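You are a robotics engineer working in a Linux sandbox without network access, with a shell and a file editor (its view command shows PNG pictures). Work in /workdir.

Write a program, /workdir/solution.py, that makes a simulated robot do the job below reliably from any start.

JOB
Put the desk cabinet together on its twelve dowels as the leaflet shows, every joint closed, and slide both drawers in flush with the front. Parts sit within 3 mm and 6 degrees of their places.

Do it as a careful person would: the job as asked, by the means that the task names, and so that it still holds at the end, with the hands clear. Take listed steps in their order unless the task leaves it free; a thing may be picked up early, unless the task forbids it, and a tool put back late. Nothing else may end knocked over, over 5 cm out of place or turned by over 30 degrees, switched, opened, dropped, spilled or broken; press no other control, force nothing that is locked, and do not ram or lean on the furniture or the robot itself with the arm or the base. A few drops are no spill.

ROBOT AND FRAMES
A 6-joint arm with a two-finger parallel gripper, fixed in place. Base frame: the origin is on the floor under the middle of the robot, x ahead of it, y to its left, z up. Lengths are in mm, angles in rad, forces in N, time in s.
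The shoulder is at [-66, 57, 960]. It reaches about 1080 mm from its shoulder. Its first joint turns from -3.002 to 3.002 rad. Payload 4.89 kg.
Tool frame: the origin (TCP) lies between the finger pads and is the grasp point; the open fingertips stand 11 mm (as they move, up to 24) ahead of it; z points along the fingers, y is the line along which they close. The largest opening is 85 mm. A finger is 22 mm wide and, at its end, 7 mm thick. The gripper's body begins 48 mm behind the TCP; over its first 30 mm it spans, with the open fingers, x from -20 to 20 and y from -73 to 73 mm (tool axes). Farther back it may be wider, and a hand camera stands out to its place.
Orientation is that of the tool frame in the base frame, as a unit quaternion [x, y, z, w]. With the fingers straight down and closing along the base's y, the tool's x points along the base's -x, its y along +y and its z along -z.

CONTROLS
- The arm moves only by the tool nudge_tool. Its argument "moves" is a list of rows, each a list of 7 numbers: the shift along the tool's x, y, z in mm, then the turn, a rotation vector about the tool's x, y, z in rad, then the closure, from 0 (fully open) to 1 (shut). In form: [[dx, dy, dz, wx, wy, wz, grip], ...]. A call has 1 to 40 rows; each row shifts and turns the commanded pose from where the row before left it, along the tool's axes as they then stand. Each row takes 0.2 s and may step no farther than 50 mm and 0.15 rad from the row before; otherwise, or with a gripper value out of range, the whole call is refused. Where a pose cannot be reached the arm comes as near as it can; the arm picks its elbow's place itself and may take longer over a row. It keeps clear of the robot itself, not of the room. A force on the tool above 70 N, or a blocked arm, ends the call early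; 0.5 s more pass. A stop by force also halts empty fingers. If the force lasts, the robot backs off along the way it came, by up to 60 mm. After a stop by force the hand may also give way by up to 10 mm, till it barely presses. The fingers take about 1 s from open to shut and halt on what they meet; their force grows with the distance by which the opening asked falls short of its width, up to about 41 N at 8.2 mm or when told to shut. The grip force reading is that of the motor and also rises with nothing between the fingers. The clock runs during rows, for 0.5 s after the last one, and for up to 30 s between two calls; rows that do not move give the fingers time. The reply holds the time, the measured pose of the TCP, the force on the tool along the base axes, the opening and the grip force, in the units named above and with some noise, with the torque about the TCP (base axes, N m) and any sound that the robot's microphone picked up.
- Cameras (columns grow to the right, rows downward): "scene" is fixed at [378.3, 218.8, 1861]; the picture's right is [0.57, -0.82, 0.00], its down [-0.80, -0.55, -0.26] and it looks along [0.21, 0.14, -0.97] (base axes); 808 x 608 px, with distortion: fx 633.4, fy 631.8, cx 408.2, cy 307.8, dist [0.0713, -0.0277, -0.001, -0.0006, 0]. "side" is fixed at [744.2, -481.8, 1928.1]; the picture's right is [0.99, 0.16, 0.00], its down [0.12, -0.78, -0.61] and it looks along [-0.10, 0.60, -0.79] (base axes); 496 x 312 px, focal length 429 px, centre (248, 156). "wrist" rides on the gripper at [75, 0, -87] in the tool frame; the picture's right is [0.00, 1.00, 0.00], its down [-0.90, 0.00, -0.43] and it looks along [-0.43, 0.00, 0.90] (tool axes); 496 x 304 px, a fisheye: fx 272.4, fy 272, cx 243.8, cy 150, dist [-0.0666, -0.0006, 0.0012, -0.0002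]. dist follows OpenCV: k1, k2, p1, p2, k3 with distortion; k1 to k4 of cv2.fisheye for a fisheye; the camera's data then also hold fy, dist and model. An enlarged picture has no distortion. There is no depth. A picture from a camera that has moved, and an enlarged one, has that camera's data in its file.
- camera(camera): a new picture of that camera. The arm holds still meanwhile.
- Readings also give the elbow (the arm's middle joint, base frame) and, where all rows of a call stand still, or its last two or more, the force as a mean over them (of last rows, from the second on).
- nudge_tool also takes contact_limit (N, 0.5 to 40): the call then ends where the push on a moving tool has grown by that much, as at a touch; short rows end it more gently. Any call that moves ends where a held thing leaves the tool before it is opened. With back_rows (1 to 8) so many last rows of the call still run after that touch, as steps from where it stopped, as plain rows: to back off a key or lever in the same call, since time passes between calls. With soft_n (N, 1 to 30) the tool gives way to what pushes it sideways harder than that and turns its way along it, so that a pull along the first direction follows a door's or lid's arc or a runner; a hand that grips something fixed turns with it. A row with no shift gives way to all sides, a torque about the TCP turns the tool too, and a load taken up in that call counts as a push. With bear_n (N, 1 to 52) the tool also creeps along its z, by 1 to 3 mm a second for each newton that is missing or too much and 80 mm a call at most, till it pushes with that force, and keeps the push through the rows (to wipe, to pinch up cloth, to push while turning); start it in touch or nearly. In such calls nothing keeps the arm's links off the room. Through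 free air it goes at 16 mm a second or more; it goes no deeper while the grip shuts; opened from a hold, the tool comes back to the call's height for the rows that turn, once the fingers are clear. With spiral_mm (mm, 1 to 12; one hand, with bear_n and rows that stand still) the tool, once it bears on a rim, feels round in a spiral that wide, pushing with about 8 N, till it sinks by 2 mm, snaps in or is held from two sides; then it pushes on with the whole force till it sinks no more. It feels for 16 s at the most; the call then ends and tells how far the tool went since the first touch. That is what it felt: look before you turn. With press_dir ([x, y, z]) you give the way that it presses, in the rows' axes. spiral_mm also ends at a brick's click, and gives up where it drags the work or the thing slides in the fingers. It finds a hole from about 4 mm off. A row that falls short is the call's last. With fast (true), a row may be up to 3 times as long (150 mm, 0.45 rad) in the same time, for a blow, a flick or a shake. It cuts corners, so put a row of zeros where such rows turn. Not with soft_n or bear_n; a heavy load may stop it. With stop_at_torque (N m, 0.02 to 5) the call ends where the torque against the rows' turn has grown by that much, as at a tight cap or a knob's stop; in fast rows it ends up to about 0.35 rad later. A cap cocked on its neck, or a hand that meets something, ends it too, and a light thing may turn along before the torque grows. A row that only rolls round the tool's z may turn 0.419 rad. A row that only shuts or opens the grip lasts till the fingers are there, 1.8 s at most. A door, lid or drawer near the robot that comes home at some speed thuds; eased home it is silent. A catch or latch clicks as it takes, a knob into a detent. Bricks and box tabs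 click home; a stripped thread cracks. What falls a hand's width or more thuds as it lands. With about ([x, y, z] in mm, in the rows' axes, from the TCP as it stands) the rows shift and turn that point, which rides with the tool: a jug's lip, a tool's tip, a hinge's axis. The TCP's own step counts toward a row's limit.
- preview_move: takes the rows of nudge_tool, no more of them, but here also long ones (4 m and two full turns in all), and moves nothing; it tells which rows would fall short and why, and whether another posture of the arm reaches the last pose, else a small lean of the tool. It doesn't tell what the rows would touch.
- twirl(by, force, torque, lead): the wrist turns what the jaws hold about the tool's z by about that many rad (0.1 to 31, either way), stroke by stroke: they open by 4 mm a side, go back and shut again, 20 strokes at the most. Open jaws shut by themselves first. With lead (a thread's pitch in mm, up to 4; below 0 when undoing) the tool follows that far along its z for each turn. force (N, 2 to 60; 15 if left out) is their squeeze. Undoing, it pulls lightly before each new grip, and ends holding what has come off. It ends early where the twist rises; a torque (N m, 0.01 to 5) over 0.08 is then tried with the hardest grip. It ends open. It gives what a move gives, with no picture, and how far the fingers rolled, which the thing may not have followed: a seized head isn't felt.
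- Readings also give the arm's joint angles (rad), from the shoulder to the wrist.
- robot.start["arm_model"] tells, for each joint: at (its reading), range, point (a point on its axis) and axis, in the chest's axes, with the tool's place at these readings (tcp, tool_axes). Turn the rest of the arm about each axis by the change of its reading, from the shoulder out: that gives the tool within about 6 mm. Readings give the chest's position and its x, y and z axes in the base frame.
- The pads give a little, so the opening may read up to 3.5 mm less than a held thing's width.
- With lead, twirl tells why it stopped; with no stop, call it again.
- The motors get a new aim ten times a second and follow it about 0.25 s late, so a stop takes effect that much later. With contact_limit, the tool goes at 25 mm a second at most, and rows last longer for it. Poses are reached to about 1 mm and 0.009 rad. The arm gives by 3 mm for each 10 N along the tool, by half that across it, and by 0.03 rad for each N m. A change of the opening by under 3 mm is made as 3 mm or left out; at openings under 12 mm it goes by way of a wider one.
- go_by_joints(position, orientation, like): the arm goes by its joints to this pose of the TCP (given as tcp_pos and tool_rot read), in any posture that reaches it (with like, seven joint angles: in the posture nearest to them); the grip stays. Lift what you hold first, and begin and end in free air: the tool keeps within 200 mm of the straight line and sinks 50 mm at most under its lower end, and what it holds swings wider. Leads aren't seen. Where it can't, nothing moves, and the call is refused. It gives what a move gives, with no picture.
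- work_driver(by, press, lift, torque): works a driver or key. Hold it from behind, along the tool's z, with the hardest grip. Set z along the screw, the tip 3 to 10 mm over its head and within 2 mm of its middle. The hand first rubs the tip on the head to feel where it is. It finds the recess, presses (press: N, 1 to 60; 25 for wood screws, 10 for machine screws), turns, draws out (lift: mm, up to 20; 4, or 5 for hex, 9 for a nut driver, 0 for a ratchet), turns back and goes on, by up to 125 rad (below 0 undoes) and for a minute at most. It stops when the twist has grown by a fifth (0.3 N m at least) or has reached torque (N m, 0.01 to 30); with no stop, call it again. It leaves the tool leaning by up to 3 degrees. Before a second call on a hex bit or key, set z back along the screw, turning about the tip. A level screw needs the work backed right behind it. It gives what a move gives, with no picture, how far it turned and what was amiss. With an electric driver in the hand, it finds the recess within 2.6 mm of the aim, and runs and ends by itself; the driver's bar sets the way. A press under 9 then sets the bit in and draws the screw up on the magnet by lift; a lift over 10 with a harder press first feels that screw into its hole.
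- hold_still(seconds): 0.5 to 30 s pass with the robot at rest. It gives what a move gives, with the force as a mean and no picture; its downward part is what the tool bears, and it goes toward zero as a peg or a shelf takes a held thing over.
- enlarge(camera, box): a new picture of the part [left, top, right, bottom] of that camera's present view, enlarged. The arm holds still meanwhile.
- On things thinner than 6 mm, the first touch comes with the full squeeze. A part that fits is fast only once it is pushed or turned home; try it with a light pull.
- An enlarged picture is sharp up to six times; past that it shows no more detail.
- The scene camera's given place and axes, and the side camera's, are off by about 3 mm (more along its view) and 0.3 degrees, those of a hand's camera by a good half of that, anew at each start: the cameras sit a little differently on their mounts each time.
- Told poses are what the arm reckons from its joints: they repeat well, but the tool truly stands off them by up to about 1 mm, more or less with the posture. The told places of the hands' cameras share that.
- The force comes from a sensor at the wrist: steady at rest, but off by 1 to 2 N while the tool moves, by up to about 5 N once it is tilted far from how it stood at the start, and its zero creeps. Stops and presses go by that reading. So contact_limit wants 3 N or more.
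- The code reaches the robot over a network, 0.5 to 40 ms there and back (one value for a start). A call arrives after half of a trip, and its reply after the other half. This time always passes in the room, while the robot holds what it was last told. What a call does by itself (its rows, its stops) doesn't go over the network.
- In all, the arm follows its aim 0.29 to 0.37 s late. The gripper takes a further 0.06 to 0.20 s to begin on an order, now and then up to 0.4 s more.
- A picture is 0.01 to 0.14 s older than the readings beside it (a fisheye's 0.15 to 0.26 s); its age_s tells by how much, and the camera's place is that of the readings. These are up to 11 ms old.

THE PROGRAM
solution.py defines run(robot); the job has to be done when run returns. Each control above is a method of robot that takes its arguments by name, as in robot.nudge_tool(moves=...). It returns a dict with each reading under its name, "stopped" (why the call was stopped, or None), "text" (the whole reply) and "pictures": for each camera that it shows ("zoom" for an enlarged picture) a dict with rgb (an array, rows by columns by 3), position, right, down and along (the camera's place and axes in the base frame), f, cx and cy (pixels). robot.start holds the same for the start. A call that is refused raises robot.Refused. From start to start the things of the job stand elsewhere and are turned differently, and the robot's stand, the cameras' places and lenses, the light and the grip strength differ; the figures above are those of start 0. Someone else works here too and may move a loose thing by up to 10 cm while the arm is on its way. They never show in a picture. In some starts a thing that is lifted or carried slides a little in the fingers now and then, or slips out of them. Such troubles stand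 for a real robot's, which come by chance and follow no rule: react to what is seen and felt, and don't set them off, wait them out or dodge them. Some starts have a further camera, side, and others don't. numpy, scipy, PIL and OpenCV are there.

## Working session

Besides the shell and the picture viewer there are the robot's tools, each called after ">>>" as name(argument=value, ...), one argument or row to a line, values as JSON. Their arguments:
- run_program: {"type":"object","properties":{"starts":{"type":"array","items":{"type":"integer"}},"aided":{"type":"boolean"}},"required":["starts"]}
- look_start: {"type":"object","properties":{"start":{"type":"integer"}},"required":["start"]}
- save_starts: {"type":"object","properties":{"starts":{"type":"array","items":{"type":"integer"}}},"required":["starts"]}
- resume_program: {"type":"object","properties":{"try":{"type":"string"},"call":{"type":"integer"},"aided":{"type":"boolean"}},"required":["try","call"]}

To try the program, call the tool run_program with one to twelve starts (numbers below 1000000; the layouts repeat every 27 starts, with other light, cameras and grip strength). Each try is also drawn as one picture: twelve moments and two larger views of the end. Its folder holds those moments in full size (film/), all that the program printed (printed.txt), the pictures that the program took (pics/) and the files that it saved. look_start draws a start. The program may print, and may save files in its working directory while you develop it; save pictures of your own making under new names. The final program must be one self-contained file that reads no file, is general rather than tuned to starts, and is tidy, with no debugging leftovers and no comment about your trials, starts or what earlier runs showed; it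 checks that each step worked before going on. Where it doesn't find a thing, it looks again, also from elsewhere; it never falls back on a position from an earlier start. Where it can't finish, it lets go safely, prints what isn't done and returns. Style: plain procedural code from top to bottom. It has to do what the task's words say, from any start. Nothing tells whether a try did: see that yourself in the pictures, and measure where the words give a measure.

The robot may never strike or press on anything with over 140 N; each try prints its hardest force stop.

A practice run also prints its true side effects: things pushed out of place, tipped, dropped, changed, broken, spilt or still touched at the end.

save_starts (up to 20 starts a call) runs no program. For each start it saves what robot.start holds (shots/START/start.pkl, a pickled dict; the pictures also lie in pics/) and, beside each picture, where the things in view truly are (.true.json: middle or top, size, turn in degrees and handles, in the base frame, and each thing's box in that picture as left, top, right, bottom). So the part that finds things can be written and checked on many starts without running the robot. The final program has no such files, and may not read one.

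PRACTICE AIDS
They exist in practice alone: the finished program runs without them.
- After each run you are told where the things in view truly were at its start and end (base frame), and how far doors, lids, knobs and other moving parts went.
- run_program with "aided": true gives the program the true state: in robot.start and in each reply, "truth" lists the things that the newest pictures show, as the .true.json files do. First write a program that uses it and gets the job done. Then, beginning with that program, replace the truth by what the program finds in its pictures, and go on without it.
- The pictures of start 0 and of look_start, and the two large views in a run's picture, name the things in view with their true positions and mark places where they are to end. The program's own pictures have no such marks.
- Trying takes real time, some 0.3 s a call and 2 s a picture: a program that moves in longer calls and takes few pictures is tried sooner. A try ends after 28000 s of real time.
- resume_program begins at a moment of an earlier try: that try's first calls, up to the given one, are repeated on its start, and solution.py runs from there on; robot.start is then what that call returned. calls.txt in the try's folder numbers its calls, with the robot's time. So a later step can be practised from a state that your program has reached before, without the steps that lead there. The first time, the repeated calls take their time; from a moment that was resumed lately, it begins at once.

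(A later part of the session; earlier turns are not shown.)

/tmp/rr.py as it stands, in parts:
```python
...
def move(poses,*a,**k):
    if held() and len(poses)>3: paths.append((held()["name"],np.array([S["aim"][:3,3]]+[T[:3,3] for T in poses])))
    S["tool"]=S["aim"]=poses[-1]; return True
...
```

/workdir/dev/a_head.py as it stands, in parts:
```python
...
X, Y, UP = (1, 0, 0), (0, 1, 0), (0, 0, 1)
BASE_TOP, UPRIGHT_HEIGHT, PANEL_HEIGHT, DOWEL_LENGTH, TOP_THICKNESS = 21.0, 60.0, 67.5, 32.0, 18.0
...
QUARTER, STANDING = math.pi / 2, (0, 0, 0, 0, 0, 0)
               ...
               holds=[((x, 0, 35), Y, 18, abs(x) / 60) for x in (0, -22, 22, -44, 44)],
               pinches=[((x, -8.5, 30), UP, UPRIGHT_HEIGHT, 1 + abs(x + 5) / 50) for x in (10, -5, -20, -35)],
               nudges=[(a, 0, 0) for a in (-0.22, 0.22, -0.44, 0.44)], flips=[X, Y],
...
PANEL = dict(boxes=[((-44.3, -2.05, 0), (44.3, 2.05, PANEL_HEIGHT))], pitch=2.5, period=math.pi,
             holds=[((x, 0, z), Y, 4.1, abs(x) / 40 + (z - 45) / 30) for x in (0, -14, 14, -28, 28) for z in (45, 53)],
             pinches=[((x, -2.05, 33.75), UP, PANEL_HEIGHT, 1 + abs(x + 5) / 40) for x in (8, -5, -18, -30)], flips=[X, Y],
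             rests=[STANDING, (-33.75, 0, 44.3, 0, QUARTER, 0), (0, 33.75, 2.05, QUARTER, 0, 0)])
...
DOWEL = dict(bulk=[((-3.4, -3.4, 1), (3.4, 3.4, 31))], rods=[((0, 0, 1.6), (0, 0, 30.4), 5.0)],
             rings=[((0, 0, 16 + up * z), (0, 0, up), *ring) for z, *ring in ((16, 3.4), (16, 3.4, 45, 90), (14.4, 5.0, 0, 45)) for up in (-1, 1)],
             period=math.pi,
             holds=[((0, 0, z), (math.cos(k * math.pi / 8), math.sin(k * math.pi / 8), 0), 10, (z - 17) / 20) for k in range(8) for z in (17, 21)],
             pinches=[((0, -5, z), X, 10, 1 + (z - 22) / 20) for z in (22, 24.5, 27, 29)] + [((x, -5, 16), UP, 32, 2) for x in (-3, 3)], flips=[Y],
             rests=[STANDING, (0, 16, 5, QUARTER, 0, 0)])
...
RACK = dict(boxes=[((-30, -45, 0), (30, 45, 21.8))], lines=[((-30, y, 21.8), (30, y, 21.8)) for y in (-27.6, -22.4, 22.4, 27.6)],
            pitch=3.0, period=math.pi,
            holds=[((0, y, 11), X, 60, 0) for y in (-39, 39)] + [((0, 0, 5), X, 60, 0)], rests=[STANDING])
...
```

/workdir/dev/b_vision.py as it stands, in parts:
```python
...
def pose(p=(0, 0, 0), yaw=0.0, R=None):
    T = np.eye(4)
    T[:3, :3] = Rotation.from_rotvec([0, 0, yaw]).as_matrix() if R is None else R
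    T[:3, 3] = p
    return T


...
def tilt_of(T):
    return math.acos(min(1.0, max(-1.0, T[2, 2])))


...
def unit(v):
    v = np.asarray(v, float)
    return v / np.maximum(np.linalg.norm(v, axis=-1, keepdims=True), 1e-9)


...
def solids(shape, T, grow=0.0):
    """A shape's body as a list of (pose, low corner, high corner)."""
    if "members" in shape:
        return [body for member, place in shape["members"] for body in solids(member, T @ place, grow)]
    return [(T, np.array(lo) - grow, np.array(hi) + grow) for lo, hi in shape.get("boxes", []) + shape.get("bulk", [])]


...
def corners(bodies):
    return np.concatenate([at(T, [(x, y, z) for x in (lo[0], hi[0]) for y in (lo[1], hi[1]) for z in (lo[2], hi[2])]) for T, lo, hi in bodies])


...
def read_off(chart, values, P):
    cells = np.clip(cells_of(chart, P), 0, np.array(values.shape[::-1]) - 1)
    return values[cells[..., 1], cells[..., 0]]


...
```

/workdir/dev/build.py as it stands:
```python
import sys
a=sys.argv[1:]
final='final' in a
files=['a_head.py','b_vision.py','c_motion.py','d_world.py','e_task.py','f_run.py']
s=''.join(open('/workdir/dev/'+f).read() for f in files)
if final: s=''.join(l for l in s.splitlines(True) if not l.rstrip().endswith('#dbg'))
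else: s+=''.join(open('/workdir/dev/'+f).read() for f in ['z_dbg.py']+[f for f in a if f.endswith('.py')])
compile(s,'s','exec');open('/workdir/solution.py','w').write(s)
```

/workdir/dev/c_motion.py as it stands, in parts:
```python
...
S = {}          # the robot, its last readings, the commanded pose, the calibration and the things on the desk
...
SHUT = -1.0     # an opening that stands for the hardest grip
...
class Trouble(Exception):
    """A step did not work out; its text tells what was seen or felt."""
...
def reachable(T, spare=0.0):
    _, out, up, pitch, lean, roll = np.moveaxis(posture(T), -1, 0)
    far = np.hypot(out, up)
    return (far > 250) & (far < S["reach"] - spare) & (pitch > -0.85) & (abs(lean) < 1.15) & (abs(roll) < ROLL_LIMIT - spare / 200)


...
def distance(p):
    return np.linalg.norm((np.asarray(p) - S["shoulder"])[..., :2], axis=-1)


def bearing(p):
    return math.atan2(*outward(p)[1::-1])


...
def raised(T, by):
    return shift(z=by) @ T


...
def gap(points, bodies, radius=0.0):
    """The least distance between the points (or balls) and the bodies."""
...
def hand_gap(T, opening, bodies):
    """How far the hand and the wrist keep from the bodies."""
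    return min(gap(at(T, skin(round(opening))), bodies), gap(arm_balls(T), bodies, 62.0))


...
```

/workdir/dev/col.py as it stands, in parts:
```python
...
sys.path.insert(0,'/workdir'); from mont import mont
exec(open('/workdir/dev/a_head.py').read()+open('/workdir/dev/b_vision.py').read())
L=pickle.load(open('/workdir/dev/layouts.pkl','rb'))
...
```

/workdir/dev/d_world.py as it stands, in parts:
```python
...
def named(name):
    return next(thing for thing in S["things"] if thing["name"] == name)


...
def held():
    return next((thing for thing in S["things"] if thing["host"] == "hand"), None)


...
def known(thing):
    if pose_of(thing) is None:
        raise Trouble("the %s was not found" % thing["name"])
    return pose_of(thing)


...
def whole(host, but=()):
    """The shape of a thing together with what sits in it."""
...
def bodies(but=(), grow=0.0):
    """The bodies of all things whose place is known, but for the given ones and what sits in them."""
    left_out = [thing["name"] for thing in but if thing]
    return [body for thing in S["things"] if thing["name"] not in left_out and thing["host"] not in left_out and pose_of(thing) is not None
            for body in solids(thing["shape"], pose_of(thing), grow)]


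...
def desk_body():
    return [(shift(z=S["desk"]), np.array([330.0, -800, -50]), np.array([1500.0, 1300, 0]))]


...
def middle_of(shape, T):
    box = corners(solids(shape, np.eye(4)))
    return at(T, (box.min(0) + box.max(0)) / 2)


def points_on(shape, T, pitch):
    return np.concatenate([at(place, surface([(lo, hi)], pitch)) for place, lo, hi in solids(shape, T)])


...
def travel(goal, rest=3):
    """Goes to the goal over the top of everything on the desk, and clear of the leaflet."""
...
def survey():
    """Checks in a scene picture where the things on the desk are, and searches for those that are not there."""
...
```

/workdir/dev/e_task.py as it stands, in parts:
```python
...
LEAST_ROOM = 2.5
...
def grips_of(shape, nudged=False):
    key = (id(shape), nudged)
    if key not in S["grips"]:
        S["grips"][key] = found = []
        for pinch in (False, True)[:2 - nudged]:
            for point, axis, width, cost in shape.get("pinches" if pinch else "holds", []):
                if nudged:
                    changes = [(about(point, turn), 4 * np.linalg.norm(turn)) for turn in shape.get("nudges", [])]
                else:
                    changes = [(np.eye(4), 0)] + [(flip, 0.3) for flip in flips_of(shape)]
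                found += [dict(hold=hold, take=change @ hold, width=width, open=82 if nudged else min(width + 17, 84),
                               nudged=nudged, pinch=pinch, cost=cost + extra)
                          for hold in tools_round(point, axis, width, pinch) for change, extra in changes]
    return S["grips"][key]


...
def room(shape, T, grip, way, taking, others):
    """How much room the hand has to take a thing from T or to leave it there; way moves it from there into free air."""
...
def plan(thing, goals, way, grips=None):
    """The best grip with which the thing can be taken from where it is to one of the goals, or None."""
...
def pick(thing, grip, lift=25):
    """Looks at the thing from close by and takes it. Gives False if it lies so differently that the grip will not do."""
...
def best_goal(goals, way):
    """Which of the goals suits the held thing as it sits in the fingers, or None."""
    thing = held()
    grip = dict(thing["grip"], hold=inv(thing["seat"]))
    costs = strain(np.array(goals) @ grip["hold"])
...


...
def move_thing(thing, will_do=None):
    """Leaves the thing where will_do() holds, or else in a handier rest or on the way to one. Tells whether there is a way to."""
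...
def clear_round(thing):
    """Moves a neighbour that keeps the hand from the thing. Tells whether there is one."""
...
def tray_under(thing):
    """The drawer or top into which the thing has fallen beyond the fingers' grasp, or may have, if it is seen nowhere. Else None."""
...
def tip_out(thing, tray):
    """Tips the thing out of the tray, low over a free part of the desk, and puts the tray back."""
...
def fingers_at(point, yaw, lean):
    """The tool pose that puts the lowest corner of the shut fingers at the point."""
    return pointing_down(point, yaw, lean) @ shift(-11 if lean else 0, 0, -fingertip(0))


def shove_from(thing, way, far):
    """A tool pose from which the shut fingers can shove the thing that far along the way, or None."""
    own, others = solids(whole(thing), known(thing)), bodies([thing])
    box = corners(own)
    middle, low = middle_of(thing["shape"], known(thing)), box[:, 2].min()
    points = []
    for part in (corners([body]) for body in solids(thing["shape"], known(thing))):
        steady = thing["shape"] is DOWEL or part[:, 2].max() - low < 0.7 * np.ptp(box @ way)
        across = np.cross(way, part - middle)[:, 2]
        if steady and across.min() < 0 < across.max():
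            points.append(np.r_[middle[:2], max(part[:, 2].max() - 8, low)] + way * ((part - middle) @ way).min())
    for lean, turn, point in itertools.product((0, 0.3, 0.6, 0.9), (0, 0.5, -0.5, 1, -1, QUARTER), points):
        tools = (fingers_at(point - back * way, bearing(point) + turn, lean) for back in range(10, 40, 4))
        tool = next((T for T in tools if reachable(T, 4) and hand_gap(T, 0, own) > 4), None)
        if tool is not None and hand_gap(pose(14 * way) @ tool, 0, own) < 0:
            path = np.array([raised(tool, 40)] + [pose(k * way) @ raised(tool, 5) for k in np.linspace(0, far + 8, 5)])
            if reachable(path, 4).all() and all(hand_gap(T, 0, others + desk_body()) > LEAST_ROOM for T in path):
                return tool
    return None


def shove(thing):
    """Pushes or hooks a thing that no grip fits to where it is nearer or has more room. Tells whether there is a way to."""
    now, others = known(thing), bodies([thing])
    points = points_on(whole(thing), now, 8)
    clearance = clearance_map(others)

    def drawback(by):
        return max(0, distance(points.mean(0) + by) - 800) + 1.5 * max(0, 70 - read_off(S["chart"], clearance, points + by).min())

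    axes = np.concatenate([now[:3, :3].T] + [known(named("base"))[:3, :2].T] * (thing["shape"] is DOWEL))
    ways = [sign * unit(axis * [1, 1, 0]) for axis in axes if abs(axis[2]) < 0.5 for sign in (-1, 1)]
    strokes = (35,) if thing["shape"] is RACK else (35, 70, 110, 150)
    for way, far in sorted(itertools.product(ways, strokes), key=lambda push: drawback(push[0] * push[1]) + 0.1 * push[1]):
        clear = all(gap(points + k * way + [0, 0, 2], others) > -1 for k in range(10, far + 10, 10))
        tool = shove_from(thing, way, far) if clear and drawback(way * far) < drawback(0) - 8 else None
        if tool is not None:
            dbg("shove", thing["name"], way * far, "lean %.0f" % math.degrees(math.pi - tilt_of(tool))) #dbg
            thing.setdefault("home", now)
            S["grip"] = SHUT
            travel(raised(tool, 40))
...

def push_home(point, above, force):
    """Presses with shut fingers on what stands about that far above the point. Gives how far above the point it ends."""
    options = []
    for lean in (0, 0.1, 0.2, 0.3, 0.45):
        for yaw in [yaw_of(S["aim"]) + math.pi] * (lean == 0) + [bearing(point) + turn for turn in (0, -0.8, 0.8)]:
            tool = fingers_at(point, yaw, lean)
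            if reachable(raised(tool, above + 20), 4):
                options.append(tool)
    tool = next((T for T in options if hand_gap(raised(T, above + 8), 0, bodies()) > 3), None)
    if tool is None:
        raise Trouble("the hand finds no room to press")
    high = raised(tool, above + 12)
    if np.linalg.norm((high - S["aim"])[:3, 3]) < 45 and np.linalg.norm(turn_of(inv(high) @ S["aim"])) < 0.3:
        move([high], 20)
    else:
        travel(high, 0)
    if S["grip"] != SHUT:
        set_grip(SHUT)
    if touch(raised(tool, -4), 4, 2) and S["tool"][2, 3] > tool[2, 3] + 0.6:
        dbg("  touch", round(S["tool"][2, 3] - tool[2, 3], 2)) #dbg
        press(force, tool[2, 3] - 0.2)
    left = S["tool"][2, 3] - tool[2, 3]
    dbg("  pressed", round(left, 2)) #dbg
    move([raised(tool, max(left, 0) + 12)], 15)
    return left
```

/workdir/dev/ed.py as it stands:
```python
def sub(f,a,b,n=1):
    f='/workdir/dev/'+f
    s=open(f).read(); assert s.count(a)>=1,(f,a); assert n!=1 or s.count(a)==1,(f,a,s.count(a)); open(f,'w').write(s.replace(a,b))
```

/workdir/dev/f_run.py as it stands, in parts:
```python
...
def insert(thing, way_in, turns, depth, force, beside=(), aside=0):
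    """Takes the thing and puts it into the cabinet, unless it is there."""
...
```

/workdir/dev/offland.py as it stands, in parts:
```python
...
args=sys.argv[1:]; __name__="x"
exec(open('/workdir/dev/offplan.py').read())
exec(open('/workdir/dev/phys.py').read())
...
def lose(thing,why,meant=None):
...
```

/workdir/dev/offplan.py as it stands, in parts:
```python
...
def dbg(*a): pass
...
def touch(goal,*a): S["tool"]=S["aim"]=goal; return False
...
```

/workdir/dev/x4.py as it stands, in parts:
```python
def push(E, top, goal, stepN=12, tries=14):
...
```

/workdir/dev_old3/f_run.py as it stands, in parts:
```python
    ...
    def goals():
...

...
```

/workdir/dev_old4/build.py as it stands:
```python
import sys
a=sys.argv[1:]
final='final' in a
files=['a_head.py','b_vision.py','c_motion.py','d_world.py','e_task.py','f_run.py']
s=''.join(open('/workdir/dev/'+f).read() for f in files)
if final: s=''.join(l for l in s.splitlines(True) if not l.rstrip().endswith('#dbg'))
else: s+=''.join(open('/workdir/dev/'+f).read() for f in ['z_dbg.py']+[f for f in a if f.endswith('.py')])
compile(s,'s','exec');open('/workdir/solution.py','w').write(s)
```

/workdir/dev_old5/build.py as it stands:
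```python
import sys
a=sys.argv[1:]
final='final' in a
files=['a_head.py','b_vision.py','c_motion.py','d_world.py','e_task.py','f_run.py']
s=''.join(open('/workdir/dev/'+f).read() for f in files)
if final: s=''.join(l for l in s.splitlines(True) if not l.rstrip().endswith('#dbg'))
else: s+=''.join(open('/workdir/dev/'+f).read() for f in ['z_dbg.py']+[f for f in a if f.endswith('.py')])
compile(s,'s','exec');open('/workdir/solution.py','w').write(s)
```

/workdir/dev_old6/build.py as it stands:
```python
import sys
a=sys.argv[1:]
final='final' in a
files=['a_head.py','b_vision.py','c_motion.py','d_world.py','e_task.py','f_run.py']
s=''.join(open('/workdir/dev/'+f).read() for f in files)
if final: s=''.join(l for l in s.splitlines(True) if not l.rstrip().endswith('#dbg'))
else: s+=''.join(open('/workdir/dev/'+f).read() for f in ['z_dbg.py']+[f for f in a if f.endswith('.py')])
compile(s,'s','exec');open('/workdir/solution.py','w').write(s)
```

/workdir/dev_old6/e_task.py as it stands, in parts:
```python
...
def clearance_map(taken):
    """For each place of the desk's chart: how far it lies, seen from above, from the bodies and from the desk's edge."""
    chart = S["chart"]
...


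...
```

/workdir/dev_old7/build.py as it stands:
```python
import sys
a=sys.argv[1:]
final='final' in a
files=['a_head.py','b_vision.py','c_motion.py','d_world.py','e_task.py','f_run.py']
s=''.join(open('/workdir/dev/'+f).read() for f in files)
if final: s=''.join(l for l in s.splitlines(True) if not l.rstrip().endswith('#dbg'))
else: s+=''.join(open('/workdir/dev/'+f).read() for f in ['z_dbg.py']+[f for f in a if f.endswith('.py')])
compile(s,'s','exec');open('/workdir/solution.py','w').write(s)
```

View /workdir/pics/a.png

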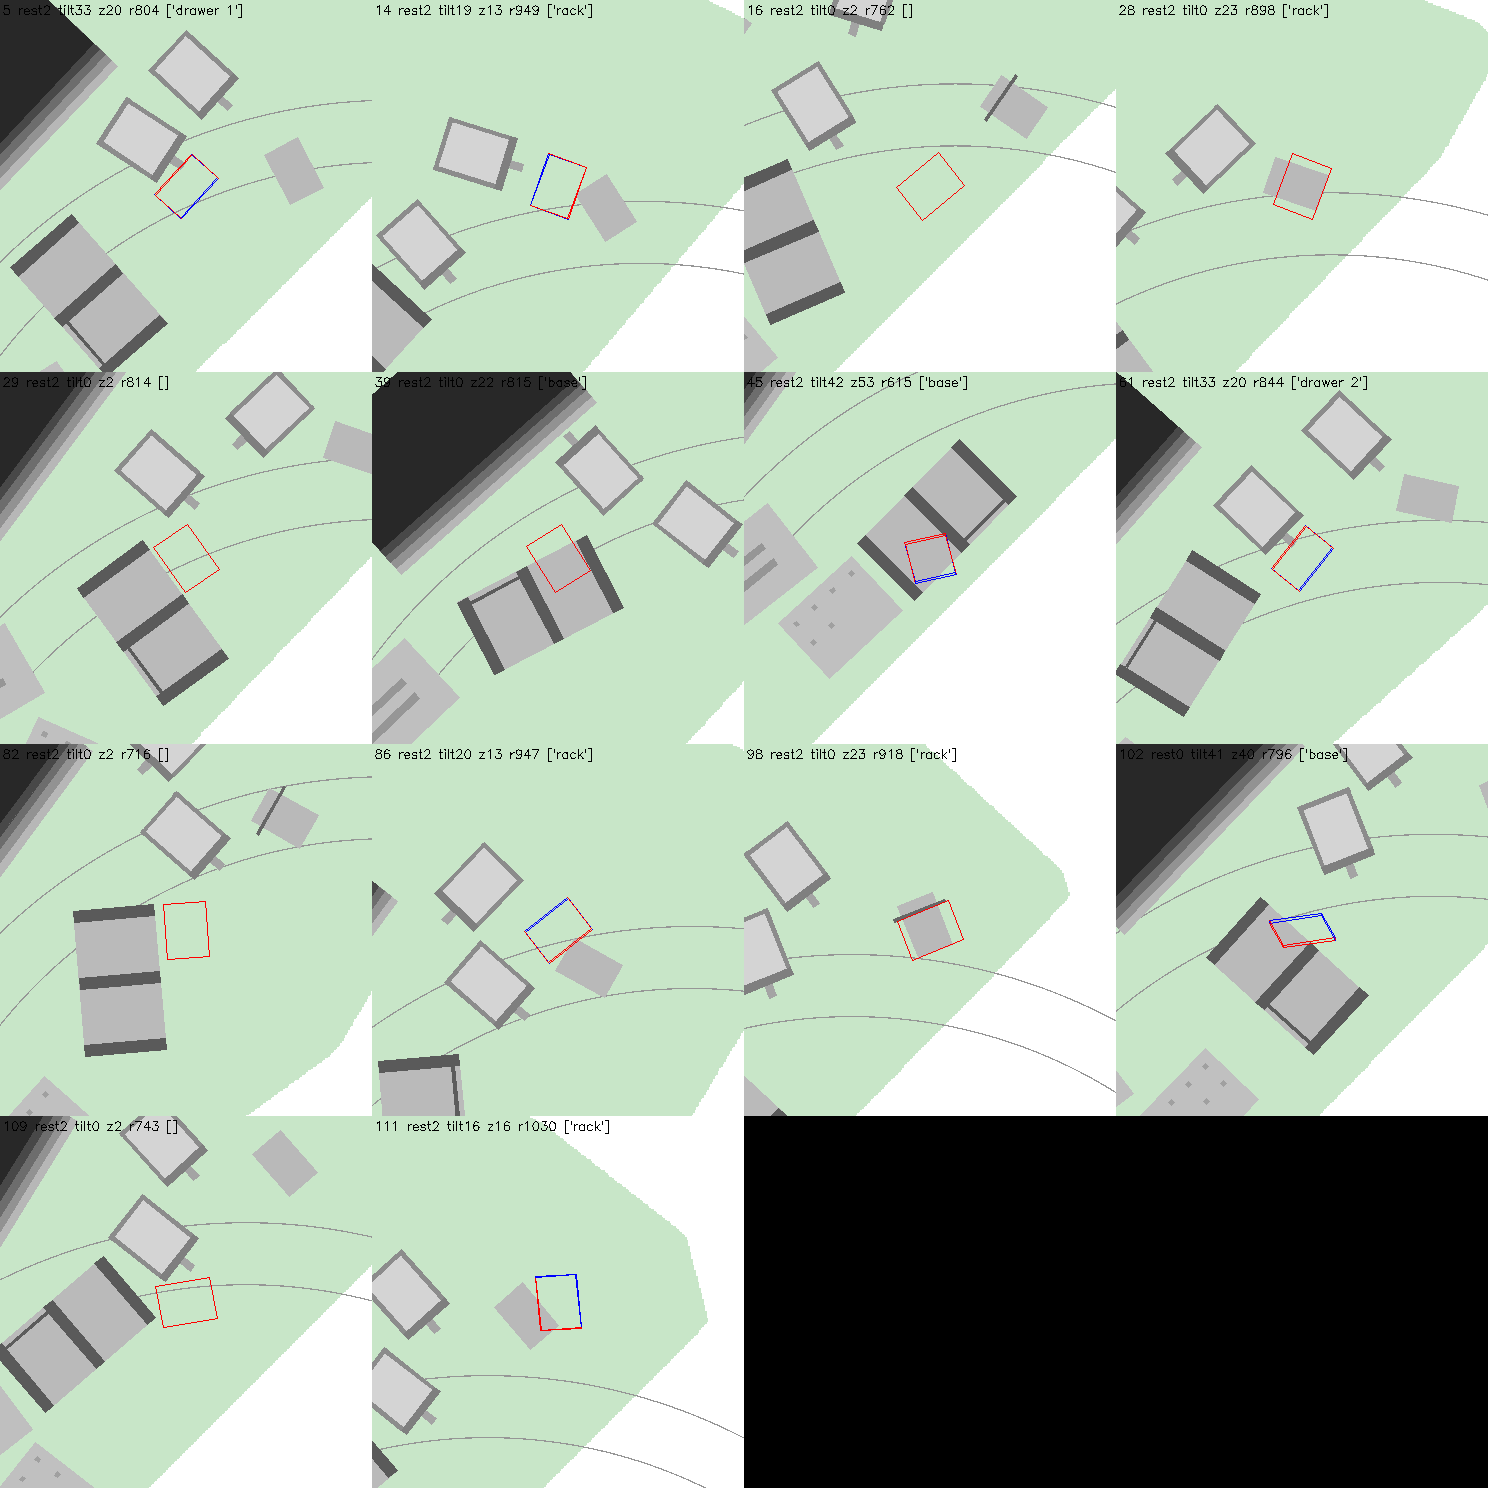

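```bash
cd /workdir; cp -r dev dev_old8 2>/dev/null; cat > /tmp/e1.py <<'EOF'
import sys; sys.path.insert(0,'/workdir/dev')
from ed import sub
f='/workdir/dev/e_task.py'
s=open(f).read()
a=s.index('def shove_from(thing, way, far):'); b=s.index('def push_home(')
new='''def shove_from(thing, way, far):
    """A tool pose from which the shut fingers can push the thing that far along the way, or else drag it by its top; and which.

    A thing that stands as it should is pushed only where it does not topple."""
    shape, T = thing["shape"], known(thing)
    own, others = solids(whole(thing), T), bodies([thing]) + desk_body()
    box = corners(own)
    middle, low = middle_of(shape, T), box[:, 2].min()
    fallen = shape is DOWEL or tilt_of(T) > 0.1
    contacts = []
    for part in (corners([body]) for body in solids(shape, T)):
        across = np.cross(way, part - middle)[:, 2]
        if (fallen or part[:, 2].max() - low < 0.7 * np.ptp(box @ way)) and across.min() < 0 < across.max():
            contacts += [(np.r_[middle[:2], max(z - 8, low)] + way * (((part - middle) @ way).min() - 10), False)
                         for z in (part[:, 2].max(), middle[2])[:1 + fallen]]
    if fallen and shape is not DOWEL and "pinches" in shape:
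        contacts += [(point, True) for point in [middle, *(middle + 0.6 * (box[np.argsort(box @ way)[::-2]] - middle))]]
    for lean, turn, (point, drag) in itertools.product((0, 0.3, 0.6, 0.9), (0, 0.5, -0.5, 1, -1, QUARTER), contacts):
        inward = -np.array(UP) if drag else way
        tools = (fingers_at(point - back * inward, bearing(point) + turn, lean) for back in range(0, 30, 4))
        tool = next((tool for tool in tools if reachable(tool, 4) and hand_gap(tool, 0, own) > 4), None)
        if tool is not None and hand_gap(pose(14 * inward) @ tool, 0, own) < 0:
            path = np.array([raised(tool, 40)] + [pose(k * way) @ raised(tool, -5 if drag else 5) for k in np.linspace(0, far + 8, 5)])
            if reachable(path, 4).all() and all(hand_gap(step, 0, others) > LEAST_ROOM for step in path):
                return tool, drag
    return None, None


def shove(thing):
    """Pushes, hooks or drags a thing that no grip fits to where it is nearer or has more room. Tells whether there is a way to."""
    now, others = known(thing), bodies([thing])
    points = points_on(whole(thing), now, 8)
    clearance = clearance_map(others)

    def drawback(by):
        return max(0, distance(points.mean(0) + by) - 800) + 1.5 * max(0, 70 - read_off(S["chart"], clearance, points + by).min())

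    axes = list(now[:3, :3].T)
    if "pinches" in thing["shape"]:
        axes += [(known(named("base")) @ pose(yaw=k * math.pi / 6))[:3, 0] for k in range(6)]
    ways = [sign * unit(axis * [1, 1, 0]) for axis in axes if abs(axis[2]) < 0.5 for sign in (-1, 1)]
    strokes = (35,) if thing["shape"] is RACK else (35, 70, 110, 150)
    for way, far in sorted(itertools.product(ways, strokes), key=lambda push: drawback(push[0] * push[1]) + 0.1 * push[1]):
        clear = all(gap(points + k * way + [0, 0, 2], others) > -1 for k in range(10, far + 10, 10))
        tool, drag = shove_from(thing, way, far) if clear and drawback(way * far) < drawback(0) - 8 else (None, None)
        if tool is not None:
            dbg("shove", thing["name"], way * far, "lean %.0f" % math.degrees(math.pi - tilt_of(tool)), "drag" * drag) #dbg
            thing.setdefault("home", now)
            S["grip"] = SHUT
            travel(raised(tool, 40))
            if touch(raised(tool, -14 if drag else -2), 4, 3):
                move([raised(S["aim"], -3 if drag else 1.5)])
            touch(pose((far + 8) * way) @ S["aim"], 10, 5)
            move([pose(-6 * way) @ raised(S["aim"], 5 * drag), pose(-6 * way) @ raised(S["aim"], 40)], 10)
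            thing["T"] = pose(far * way) @ now
            lose(thing, "was shoved")
            survey()
            return True
    return False


def bring_rack(thing):
    """Moves the rack nearer, if it is far off and the thing is a panel that does not lean on it. Tells whether it did."""
    rack = named("rack")
    if thing["shape"] is not PANEL or distance(known(rack)[:3, 3]) < 850:
        return False
    if not thing["host"] and gap(points_on(PANEL, known(thing), 8), solids(RACK, rack["T"])) < 3:
        return False
    return move_thing(rack, lambda: distance(rack["T"][:3, 3]) < 800) or shove(rack)


def take(thing, goals, way):
    """Picks the thing up with a grip that suits one of the goals. One that lies badly or out of reach is moved first."""
    def will_do():
        return plan(thing, goals, way)

    surveyed = False
    for _ in range(12):
        if thing is held():
            if best_goal(goals, way) is not None:
                return
            if not surveyed:
                survey()
                surveyed = True
            if not move_thing(thing, will_do):
                break
            continue
        tray = tray_under(thing)
        grip = None if tray else will_do()
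        if grip:
            pick(thing, grip)
        elif tray:
            tip_out(thing, tray)
        elif not surveyed:
            survey()
            surveyed = True
        elif not (bring_rack(thing) or move_thing(thing, will_do) or clear_round(thing) or not thing["host"] and shove(thing)):
            break
    raise Trouble("no way was found to take the %s" % thing["name"])


'''
open(f,'w').write(s[:a]+new+s[b:])
EOF
python3 /tmp/e1.py; python3 dev/build.py; (time python3 dev/offland.py PANEL 5 14 15 16 28 29 31 39 45 61 82 86 98 102 109 111 > /tmp/p.txt 2>&1 &  python3 dev/offland.py UPRIGHT 9 36 38 83 103 117 121 123 > /tmp/u.txt 2>&1; wait); cat /tmp/p.txt /tmp/u.txt
```

```text
5 start 0 step 12 rest2 tilt33 z20 r804 ['drawer 1'] | [p1 was shoved to rest2 tilt0 z2 r738 []] p1(50p r5) -> rack lean 40; p1(60 r8) -> base lean 30; [4s] 4s
14 start 1 step 12 rest2 tilt19 z13 r949 ['rack'] | [p1 was shoved to rest2 tilt0 z2 r822 []] rack(0 r8)| p1(50p r5) -> rack lean 40; p1(60 r8) -> base lean 30; 3s
15 start 1 step 12 rest2 tilt19 z13 r989 ['rack'] | [p1 was shoved to rest2 tilt0 z2 r934 []] rack(0 r7)| p1(30p r5) -> rack lean 60; p1(60 r8) -> base lean 30; 1s
16 start 2 step 11 rest2 tilt0 z2 r762 [] | ; p2(0 r8) p2(0 r8) p2(0 r8) p2(0 r8) p2(0 r8) p2(0 r8) p2(0 r8) p2(0 r8) p2(0 r8)    X noway the back panel 2 48s
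28 start 3 step 12 rest2 tilt0 z23 r898 ['rack'] | p1(50p r5) -> rack lean 40; p1(60 r8) -> base lean 30; 1s
29 start 3 step 12 rest2 tilt0 z2 r814 [] | k(0 r8)| [p1 was shoved to rest2 tilt0 z2 r798 []] p1(50p r5) -> rack lean 40; p1(50 r8) -> base lean 40; [4s] 4s
31 start 3 step 12 rest2 tilt0 z2 r822 [] | k(0 r8)| [p1 was shoved to rest2 tilt0 z2 r746 []] p1(50p r5) -> rack lean 40; p1(50 r8) -> base lean 40; [5s] 5s
39 start 4 step 12 rest2 tilt0 z22 r815 ['base'] | 'base']] [p1 was shoved to rest2 tilt0 z2 r631 []] p1(50p r5) -> rack lean 40; p1(50 r8) -> base lean 40; [9s] 9s
45 start 5 step 12 rest2 tilt42 z53 r615 ['base'] | rack(0 r7)|    X noway the back panel 1 7s
61 start 7 step 12 rest2 tilt33 z20 r844 ['drawer 2'] | (20 r8)| [p1 was shoved to rest2 tilt0 z2 r701 []] p1(50p r5) -> rack lean 40; p1(60 r8) -> base lean 30; [4s] 4s
82 start 10 step 11 rest2 tilt0 z2 r716 [] | [p2 was shoved to rest2 tilt0 z2 r664 []] p2(40p r5) -> rack lean 50; p2(60 r4) -> base lean 30; p1(0 r8) 4s
86 start 10 step 12 rest2 tilt20 z13 r947 ['rack'] | [p1 was shoved to rest2 tilt0 z2 r1010 []] p1(50p r5) -> rack lean 40; p1(50 r8) -> base lean 40; 2s
98 start 12 step 11 rest2 tilt0 z23 r918 ['rack'] | p1(40 r8) -> base lean 40; p2(50p r5) -> rack lean 40; p2(60 r8) -> base lean 30; 1s
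102 start 12 step 12 rest0 tilt41 z40 r796 ['base'] | )| drawer 1(0 r8)| drawer 1(0 r8)| drawer 1(0 r8)| drawer 1(0 r8)| drawer 1(0 r8)|    X noway the back panel 1 58s
109 start 13 step 12 rest2 tilt0 z2 r743 [] | ack(0 r8)| rack(0 r8)| rack(0 r8)| rack(0 r8)| rack(0 r8)| rack(0 r8)| rack(0 r8)|    X noway the back panel 1 42s
111 start 13 step 12 rest2 tilt16 z16 r1030 ['rack'] | p1(42p r8) -> rack lean 40; p1(50 r5) -> base lean 40; 1s
bad 4 of 16 16 45 102 109
9 start 1 step 6 rest2 tilt24 z21 r725 ['base', 'upright 2'] |    X noway the upright 1 4s
36 start 4 step 6 rest2 tilt18 z39 r738 ['base'] | 1 was shoved to rest2 tilt0 z9 r593 []] u1(50p r4) -> desk r510 rest1 lean 40; u1(50 r8) -> base lean 40; [6s] 6s
38 start 4 step 6 rest2 tilt18 z39 r737 ['base'] |    X noway the upright 1 7s
83 start 9 step 6 rest0 tilt23 z44 r729 ['base', 'upright 3'] |    X noway the upright 1 6s
103 start 11 step 8 rest2 tilt21 z40 r626 ['base'] |    X noway the upright 2 4s
117 start 13 step 6 rest2 tilt20 z39 r797 ['base'] |    X noway the upright 3 5s
121 start 13 step 8 rest2 tilt0 z29 r764 ['base'] |    X noway the upright 1 5s
123 start 13 step 9 rest2 tilt0 z29 r799 ['base'] | 2 was shoved to rest2 tilt0 z9 r661 []] u2(60p r3) -> desk r729 rest1 lean 30; u2(50 r8) -> base lean 40; [5s] 5s
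bad 6 of 8 9 38 83 103 117 121
real	3m15.480s
user	3m14.836s
sys	0m0.228s
```

```bash
cd /workdir; python3 dev/drawland.py UPRIGHT 9 36 38 83 103 117 121 123
```

```text
(no output)
```

View /workdir/pics/a.png

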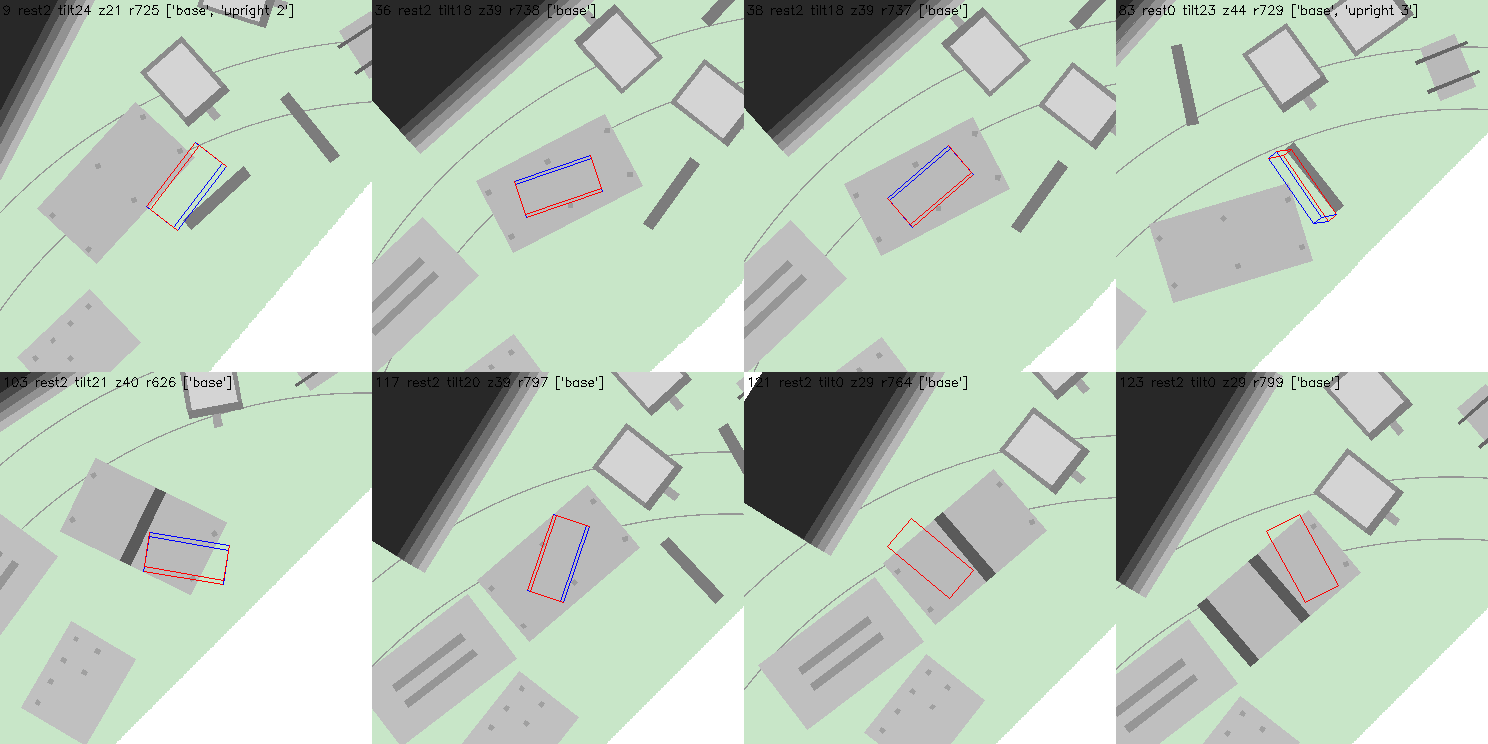

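```bash
cd /workdir; cat > /tmp/e2.py <<'EOF'
import sys; sys.path.insert(0,'/workdir/dev')
from ed import sub
sub('/workdir/dev/a_head.py','pinches=[((x, -8.5, 30), UP, UPRIGHT_HEIGHT, 1 + abs(x + 5) / 50) for x in (10, -5, -20, -35)],','pinches=[((x, y, 30), UP, UPRIGHT_HEIGHT, 1 + abs(x + 5) / 50 + (y + 8.5) / 6) for x in (10, -5, -20, -35) for y in (-8.5, -1)],')
sub('/workdir/dev/e_task.py','open=82 if nudged else min(width + 17, 84),','open=82 if nudged else width + (12 if pinch else 17),')
EOF
python3 /tmp/e2.py; cat dev/ed.py; python3 dev/build.py; (time python3 dev/offland.py UPRIGHT 9 36 38 83 103 117 121 123 > /tmp/u.txt 2>&1 & timeout 500 python3 dev/mkdrops.py DOWEL 2 0 1 2 3 4 5 6 7 8 9 10 11 12 13 > /tmp/d.txt 2>&1; wait); cat /tmp/u.txt /tmp/d.txt
```

```text
def sub(f,a,b,n=1):
    f='/workdir/dev/'+f
    s=open(f).read(); assert s.count(a)>=1,(f,a); assert n!=1 or s.count(a)==1,(f,a,s.count(a)); open(f,'w').write(s.replace(a,b))
9 start 1 step 6 rest2 tilt24 z21 r725 ['base', 'upright 2'] |    X noway the upright 1 3s
36 start 4 step 6 rest2 tilt18 z39 r738 ['base'] | 1 was shoved to rest2 tilt0 z9 r593 []] u1(50p r4) -> desk r510 rest1 lean 40; u1(50 r8) -> base lean 40; [6s] 6s
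38 start 4 step 6 rest2 tilt18 z39 r737 ['base'] |    X noway the upright 1 7s
83 start 9 step 6 rest0 tilt23 z44 r729 ['base', 'upright 3'] |    X noway the upright 1 6s
103 start 11 step 8 rest2 tilt21 z40 r626 ['base'] |    X noway the upright 2 4s
117 start 13 step 6 rest2 tilt20 z39 r797 ['base'] |    X noway the upright 3 5s
121 start 13 step 8 rest2 tilt0 z29 r764 ['base'] |    X noway the upright 1 5s
123 start 13 step 9 rest2 tilt0 z29 r799 ['base'] | 2 was shoved to rest2 tilt0 z9 r661 []] u2(60p r3) -> desk r729 rest1 lean 30; u2(50 r8) -> base lean 40; [5s] 5s
bad 6 of 8 9 38 83 103 117 121
0 4 14s
1 10 11s
2 14 9s
3 20 10s
4 23 14s
5 31 12s
6 36 14s
7 40 10s
8 43 13s
9 44 10s
10 49 10s
11 63 13s
12 70 11s
13 76 12sTraceback (most recent call last):
  File "/tmp/e2.py", line 3, in <module>
    sub('/workdir/dev/a_head.py','pinches=[((x, -8.5, 30), UP, UPRIGHT_HEIGHT, 1 + abs(x + 5) / 50) for x in (10, -5, -20, -35)],','pinches=[((x, y, 30), UP, UPRIGHT_HEIGHT, 1 + abs(x + 5) / 50 + (y + 8.5) / 6) for x in (10, -5, -20, -35) for y in (-8.5, -1)],')
    ~~~^^^^^^^^^^^^^^^^^^^^^^^^^^^^^^^^^^^^^^^^^^^^^^^^^^^^^^^^^^^^^^^^^^^^^^^^^^^^^^^^^^^^^^^^^^^^^^^^^^^^^^^^^^^^^^^^^^^^^^^^^^^^^^^^^^^^^^^^^^^^^^^^^^^^^^^^^^^^^^^^^^^^^^^^^^^^^^^^^^^^^^^^^^^^^^^^^^^^^^^^^^^^^^^^^^^^^^^^^^^^^^^^^^^^^^^^^^^^^^^^^^^^^^^^^^^^^^^
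  File "/workdir/dev/ed.py", line 3, in sub
    s=open(f).read(); assert s.count(a)>=1,(f,a); assert n!=1 or s.count(a)==1,(f,a,s.count(a)); open(f,'w').write(s.replace(a,b))
      ~~~~^^^
FileNotFoundError: [Errno 2] No such file or directory: '/workdir/dev//workdir/dev/a_head.py'

real	0m42.171s
user	0m41.838s
sys	0m0.131s
```

```bash
cd /workdir; sed -i "s#'/workdir/dev/a_head#'a_head#; s#'/workdir/dev/e_task#'e_task#" /tmp/e2.py; python3 /tmp/e2.py; python3 dev/build.py; (time python3 dev/offland.py UPRIGHT 9 36 38 83 103 117 121 123 > /tmp/u.txt 2>&1 & timeout 500 python3 dev/offland.py DOWEL > /tmp/d.txt 2>&1; wait); cat /tmp/u.txt /tmp/d.txt
```

```text
9 start 1 step 6 rest2 tilt24 z21 r725 ['base', 'upright 2'] | u2(0 r8)| u1(54p r6) -> desk r703 rest1 lean 40; u1(50 r8) -> base lean 40; [5s] 5s
36 start 4 step 6 rest2 tilt18 z39 r738 ['base'] | u1(62p r8) -> desk r580 rest1 lean 30; u1(50 r8) -> base lean 40; 1s
38 start 4 step 6 rest2 tilt18 z39 r737 ['base'] | u1(53p r8) -> desk r733 rest1 lean 40; u1(50 r8) -> base lean 40; 1s
83 start 9 step 6 rest0 tilt23 z44 r729 ['base', 'upright 3'] |    X noway the upright 1 6s
103 start 11 step 8 rest2 tilt21 z40 r626 ['base'] | u2(53p r6) -> desk r663 rest1 lean 40; u2(50 r8) -> base lean 40; 1s
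117 start 13 step 6 rest2 tilt20 z39 r797 ['base'] | u3(53p r5) -> desk r887 rest1 lean 40; u3(50 r8) -> base lean 40; 1s
121 start 13 step 8 rest2 tilt0 z29 r764 ['base'] |    X noway the upright 1 9s
123 start 13 step 9 rest2 tilt0 z29 r799 ['base'] | 2 was shoved to rest2 tilt0 z9 r661 []] u2(60p r3) -> desk r729 rest1 lean 30; u2(50 r8) -> base lean 40; [9s] 9s
bad 2 of 8 83 121
8 start 1 step 15 rest1 tilt0 z5 r716 [] |    X noway the dowel 1 12s
9 start 1 step 18 rest1 tilt0 z25 r859 ['base'] |    X noway the dowel 4 11s
17 start 3 step 13 rest1 tilt0 z25 r644 ['base'] |    X noway the dowel 6 7s
27 start 5 step 14 rest1 tilt0 z5 r644 ['base'] |    X noway the dowel 8 7s
28 start 5 step 15 rest1 tilt0 z5 r702 [] |    X noway the dowel 1 7s
30 start 5 step 18 rest1 tilt0 z5 r618 ['base'] |    X noway the dowel 4 4s
33 start 6 step 13 rest1 tilt0 z5 r659 [] |    X noway the dowel 6 7s
57 start 11 step 13 rest0 tilt0 z36 r620 ['base'] |    X noway the dowel 6 12s
bad 8 of 76 8 9 17 27 28 30 33 57
real	0m32.632s
user	0m32.294s
sys	0m0.080s
```

```bash
cd /workdir; sed -i 's/k=0.62/k=float(__import__("os").environ.get("K",0.62))/' dev/drawland.py; K=1.3 python3 dev/drawland.py DOWEL 8 9 17 27 28 30 33 57
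```

```text
(no output)
```

View /workdir/pics/a.png

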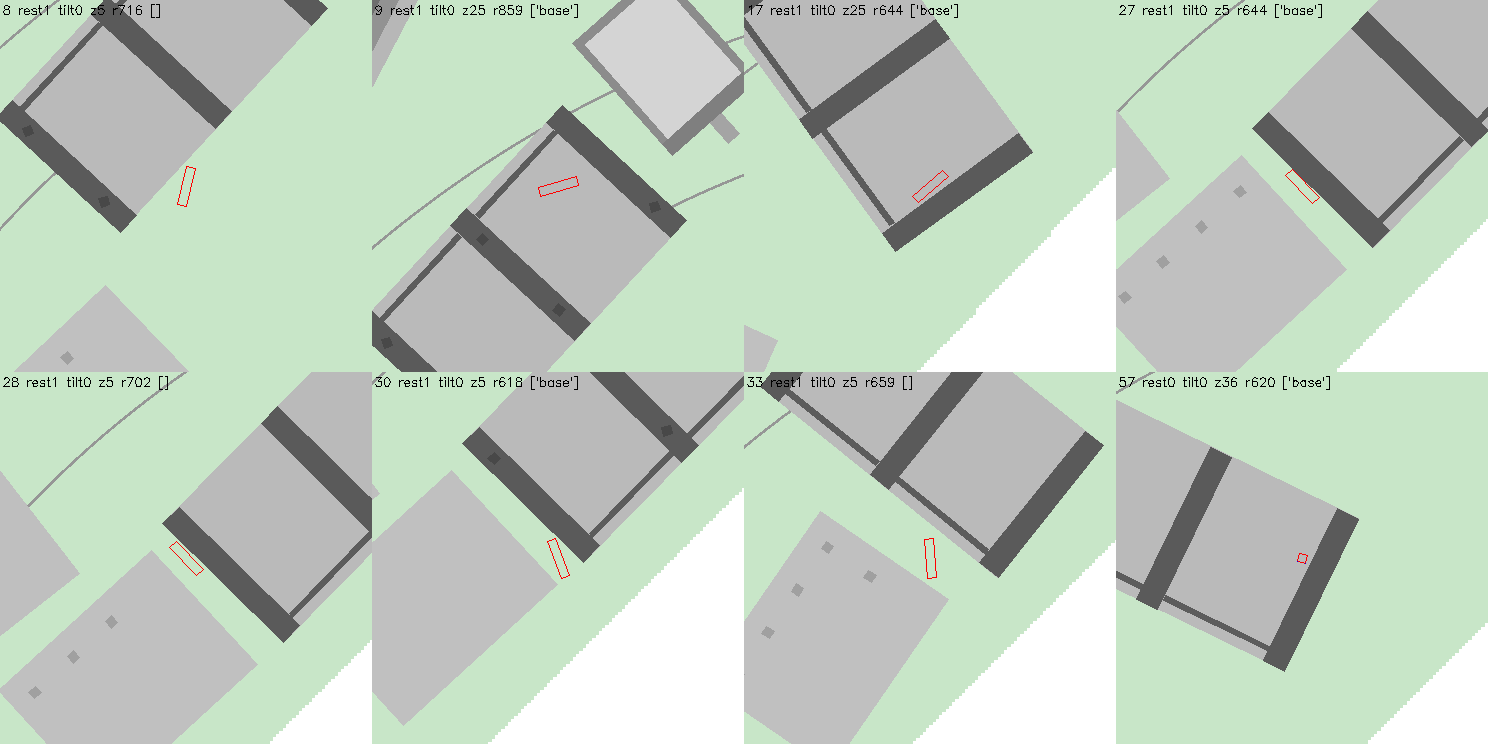

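```bash
cd /workdir; ls runs | tr '\n' ' '; echo; grep -l "left the tool" runs/*/calls.txt runs/*/log.txt 2>/dev/null; for r in runs/0{13,20,21,22,23,25}*; do [ -f $r/log.txt ] && grep -H -n -E "slipped|left the tool" $r/log.txt | cut -c1-220; done; head -5 runs/021*/calls.txt | cut -c1-250
```

```text
002_start2 003_start2 004_start2 005_start2 006_start2 007_start2 008_start2 009_start2 010_start2 011_start2 012_start2 013_start2 014_start2 015_start8 016_start8 017_start8 018_start8 019_start8 020_start0 020_start1 020_start3 020_start5 021_start1 022_start2 022_start3 022_start5 022_start6 023_start0 023_start10 023_start11 023_start12 023_start13 023_start4 023_start7 023_start8 023_start9 024_start10 025_start13 026_start13 027_start13 028_start13 029_start13 030_start30 030_start34 030_start36 030_start39 
runs/020_start5/log.txt
runs/021_start1/log.txt
runs/022_start5/log.txt
runs/023_start0/log.txt
runs/025_start13/log.txt
runs/027_start13/log.txt
runs/028_start13/log.txt
runs/030_start34/log.txt
runs/020_start5/log.txt:114:[325]      mv {} p [908.9 -38.4 897.6] F [ 0.1  0.3 -0.3] M [-0.01, 0.0, 0.0] w 0.0 stopped in row 4: the held thing left the tool; the commanded pose is now the measured one
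runs/020_start5/log.txt:115:[325] !!!! outer upright: the arm stopped in row 4: the held thing left the tool; the commanded pose is now the measured one
runs/021_start1/log.txt:100:[241]      mv {} p [572.4 498.7 873.7] F [ 0.1  1.  -0.4] M [-0.17, 0.02, 0.0] w 0.0 stopped in row 5: the held thing left the tool; the commanded pose is now the measured one
runs/021_start1/log.txt:101:[241] !!!! lower dowel: the dowel 6 slipped in the fingers
runs/021_start1/log.txt:263:[638]      mv {} p [675.7 566.5 889.1] F [0.  0.5 0.1] M [-0.08, 0.0, -0.01] w 0.0 heard: thud / stopped in row 9: the held thing left the tool; the commanded pose is now the measured one
runs/021_start1/log.txt:264:[638] !!!! upper dowel: the dowel 8 slipped in the fingers
runs/022_start5/log.txt:189:[455]      mv {} p [661.2 300.7 906.7] F [ 0.3 -0.6  0.2] M [0.12, 0.05, 0.05] w 0.0 stopped in row 12: the held thing left the tool; the commanded pose is now the measured one
runs/022_start5/log.txt:190:[455] !!!! back panel: the back panel 1 slipped in the fingers
runs/022_start5/log.txt:522:[1261]      mv {} p [868.8 131.  840. ] F [ 0.8 -1.   1.2] M [0.13, 0.09, 0.14] w 0.0 heard: thud / stopped in row 13: the held thing left the tool; the commanded pose is now the measured one
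runs/022_start5/log.txt:523:[1261] !!!! drawer: the teal drawer slipped in the fingers
runs/022_start5/log.txt:608:[1412]      mv {} p [840.6 141.7 905.9] F [-0.3  0.9 -0.4] M [-0.13, -0.08, 0.03] w 8.0 heard: thud / stopped in row 6: the held thing left the tool; the commanded pose is now the measured one
runs/022_start5/log.txt:609:[1412] !!!! put the rack back: the rack slipped in the fingers
runs/023_start0/log.txt:25:[60]      mv {} p [620.2 454.3 874.3] F [ 0.5  0.5 -0.2] M [-0.06, 0.09, 0.01] w 0.0 heard: thud / stopped in row 8: the held thing left the tool; the commanded pose is now the measured one
runs/023_start0/log.txt:26:[60] !!!! lower dowel: the dowel 9 slipped in the fingers
runs/023_start0/log.txt:82:[196]      mv {} p [457.8 571.7 873.6] F [0.6 0.4 0. ] M [-0.07, 0.1, 0.0] w 0.0 stopped in row 4: the held thing left the tool; the commanded pose is now the measured one
runs/023_start0/log.txt:83:[196] !!!! lower dowel: the dowel 11 slipped in the fingers
runs/023_start0/log.txt:377:[906]      mv {} p [536.  663.6 919. ] F [-0.8 -0.8  0.3] M [0.09, -0.08, -0.02] w 7.9 heard: thud / stopped in row 8: the held thing left the tool; the commanded pose is now the measured one
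runs/023_start0/log.txt:378:[906] !!!! top: the top slipped in the fingers
runs/025_start13/log.txt:98:[774]      mv {} p [830.8 264.6 902.9] F [-0.9 -0.2  0.7] M [0.04, -0.11, 0.06] w 0.0 stopped in row 17: the held thing left the tool; the commanded pose is now the measured one
runs/025_start13/log.txt:99:[774] !!!! back panel: the back panel 1 slipped in the fingers
runs/025_start13/log.txt:143:[906]      mv {} p [809.5  34.2 794.2] F [-0.1  0.   0.7] M [0.03, -0.01, 0.07] w 40.8 stopped in row 26: the held thing left the tool; the commanded pose is now the measured one
runs/025_start13/log.txt:144:[906] !!!! back panel: the rack slipped in the fingers
1 6.0 s nudge_tool
2 6.8 s go_by_joints
3 8.2 s nudge_tool
4 8.2 s camera
5 11.6 s enlarge
```

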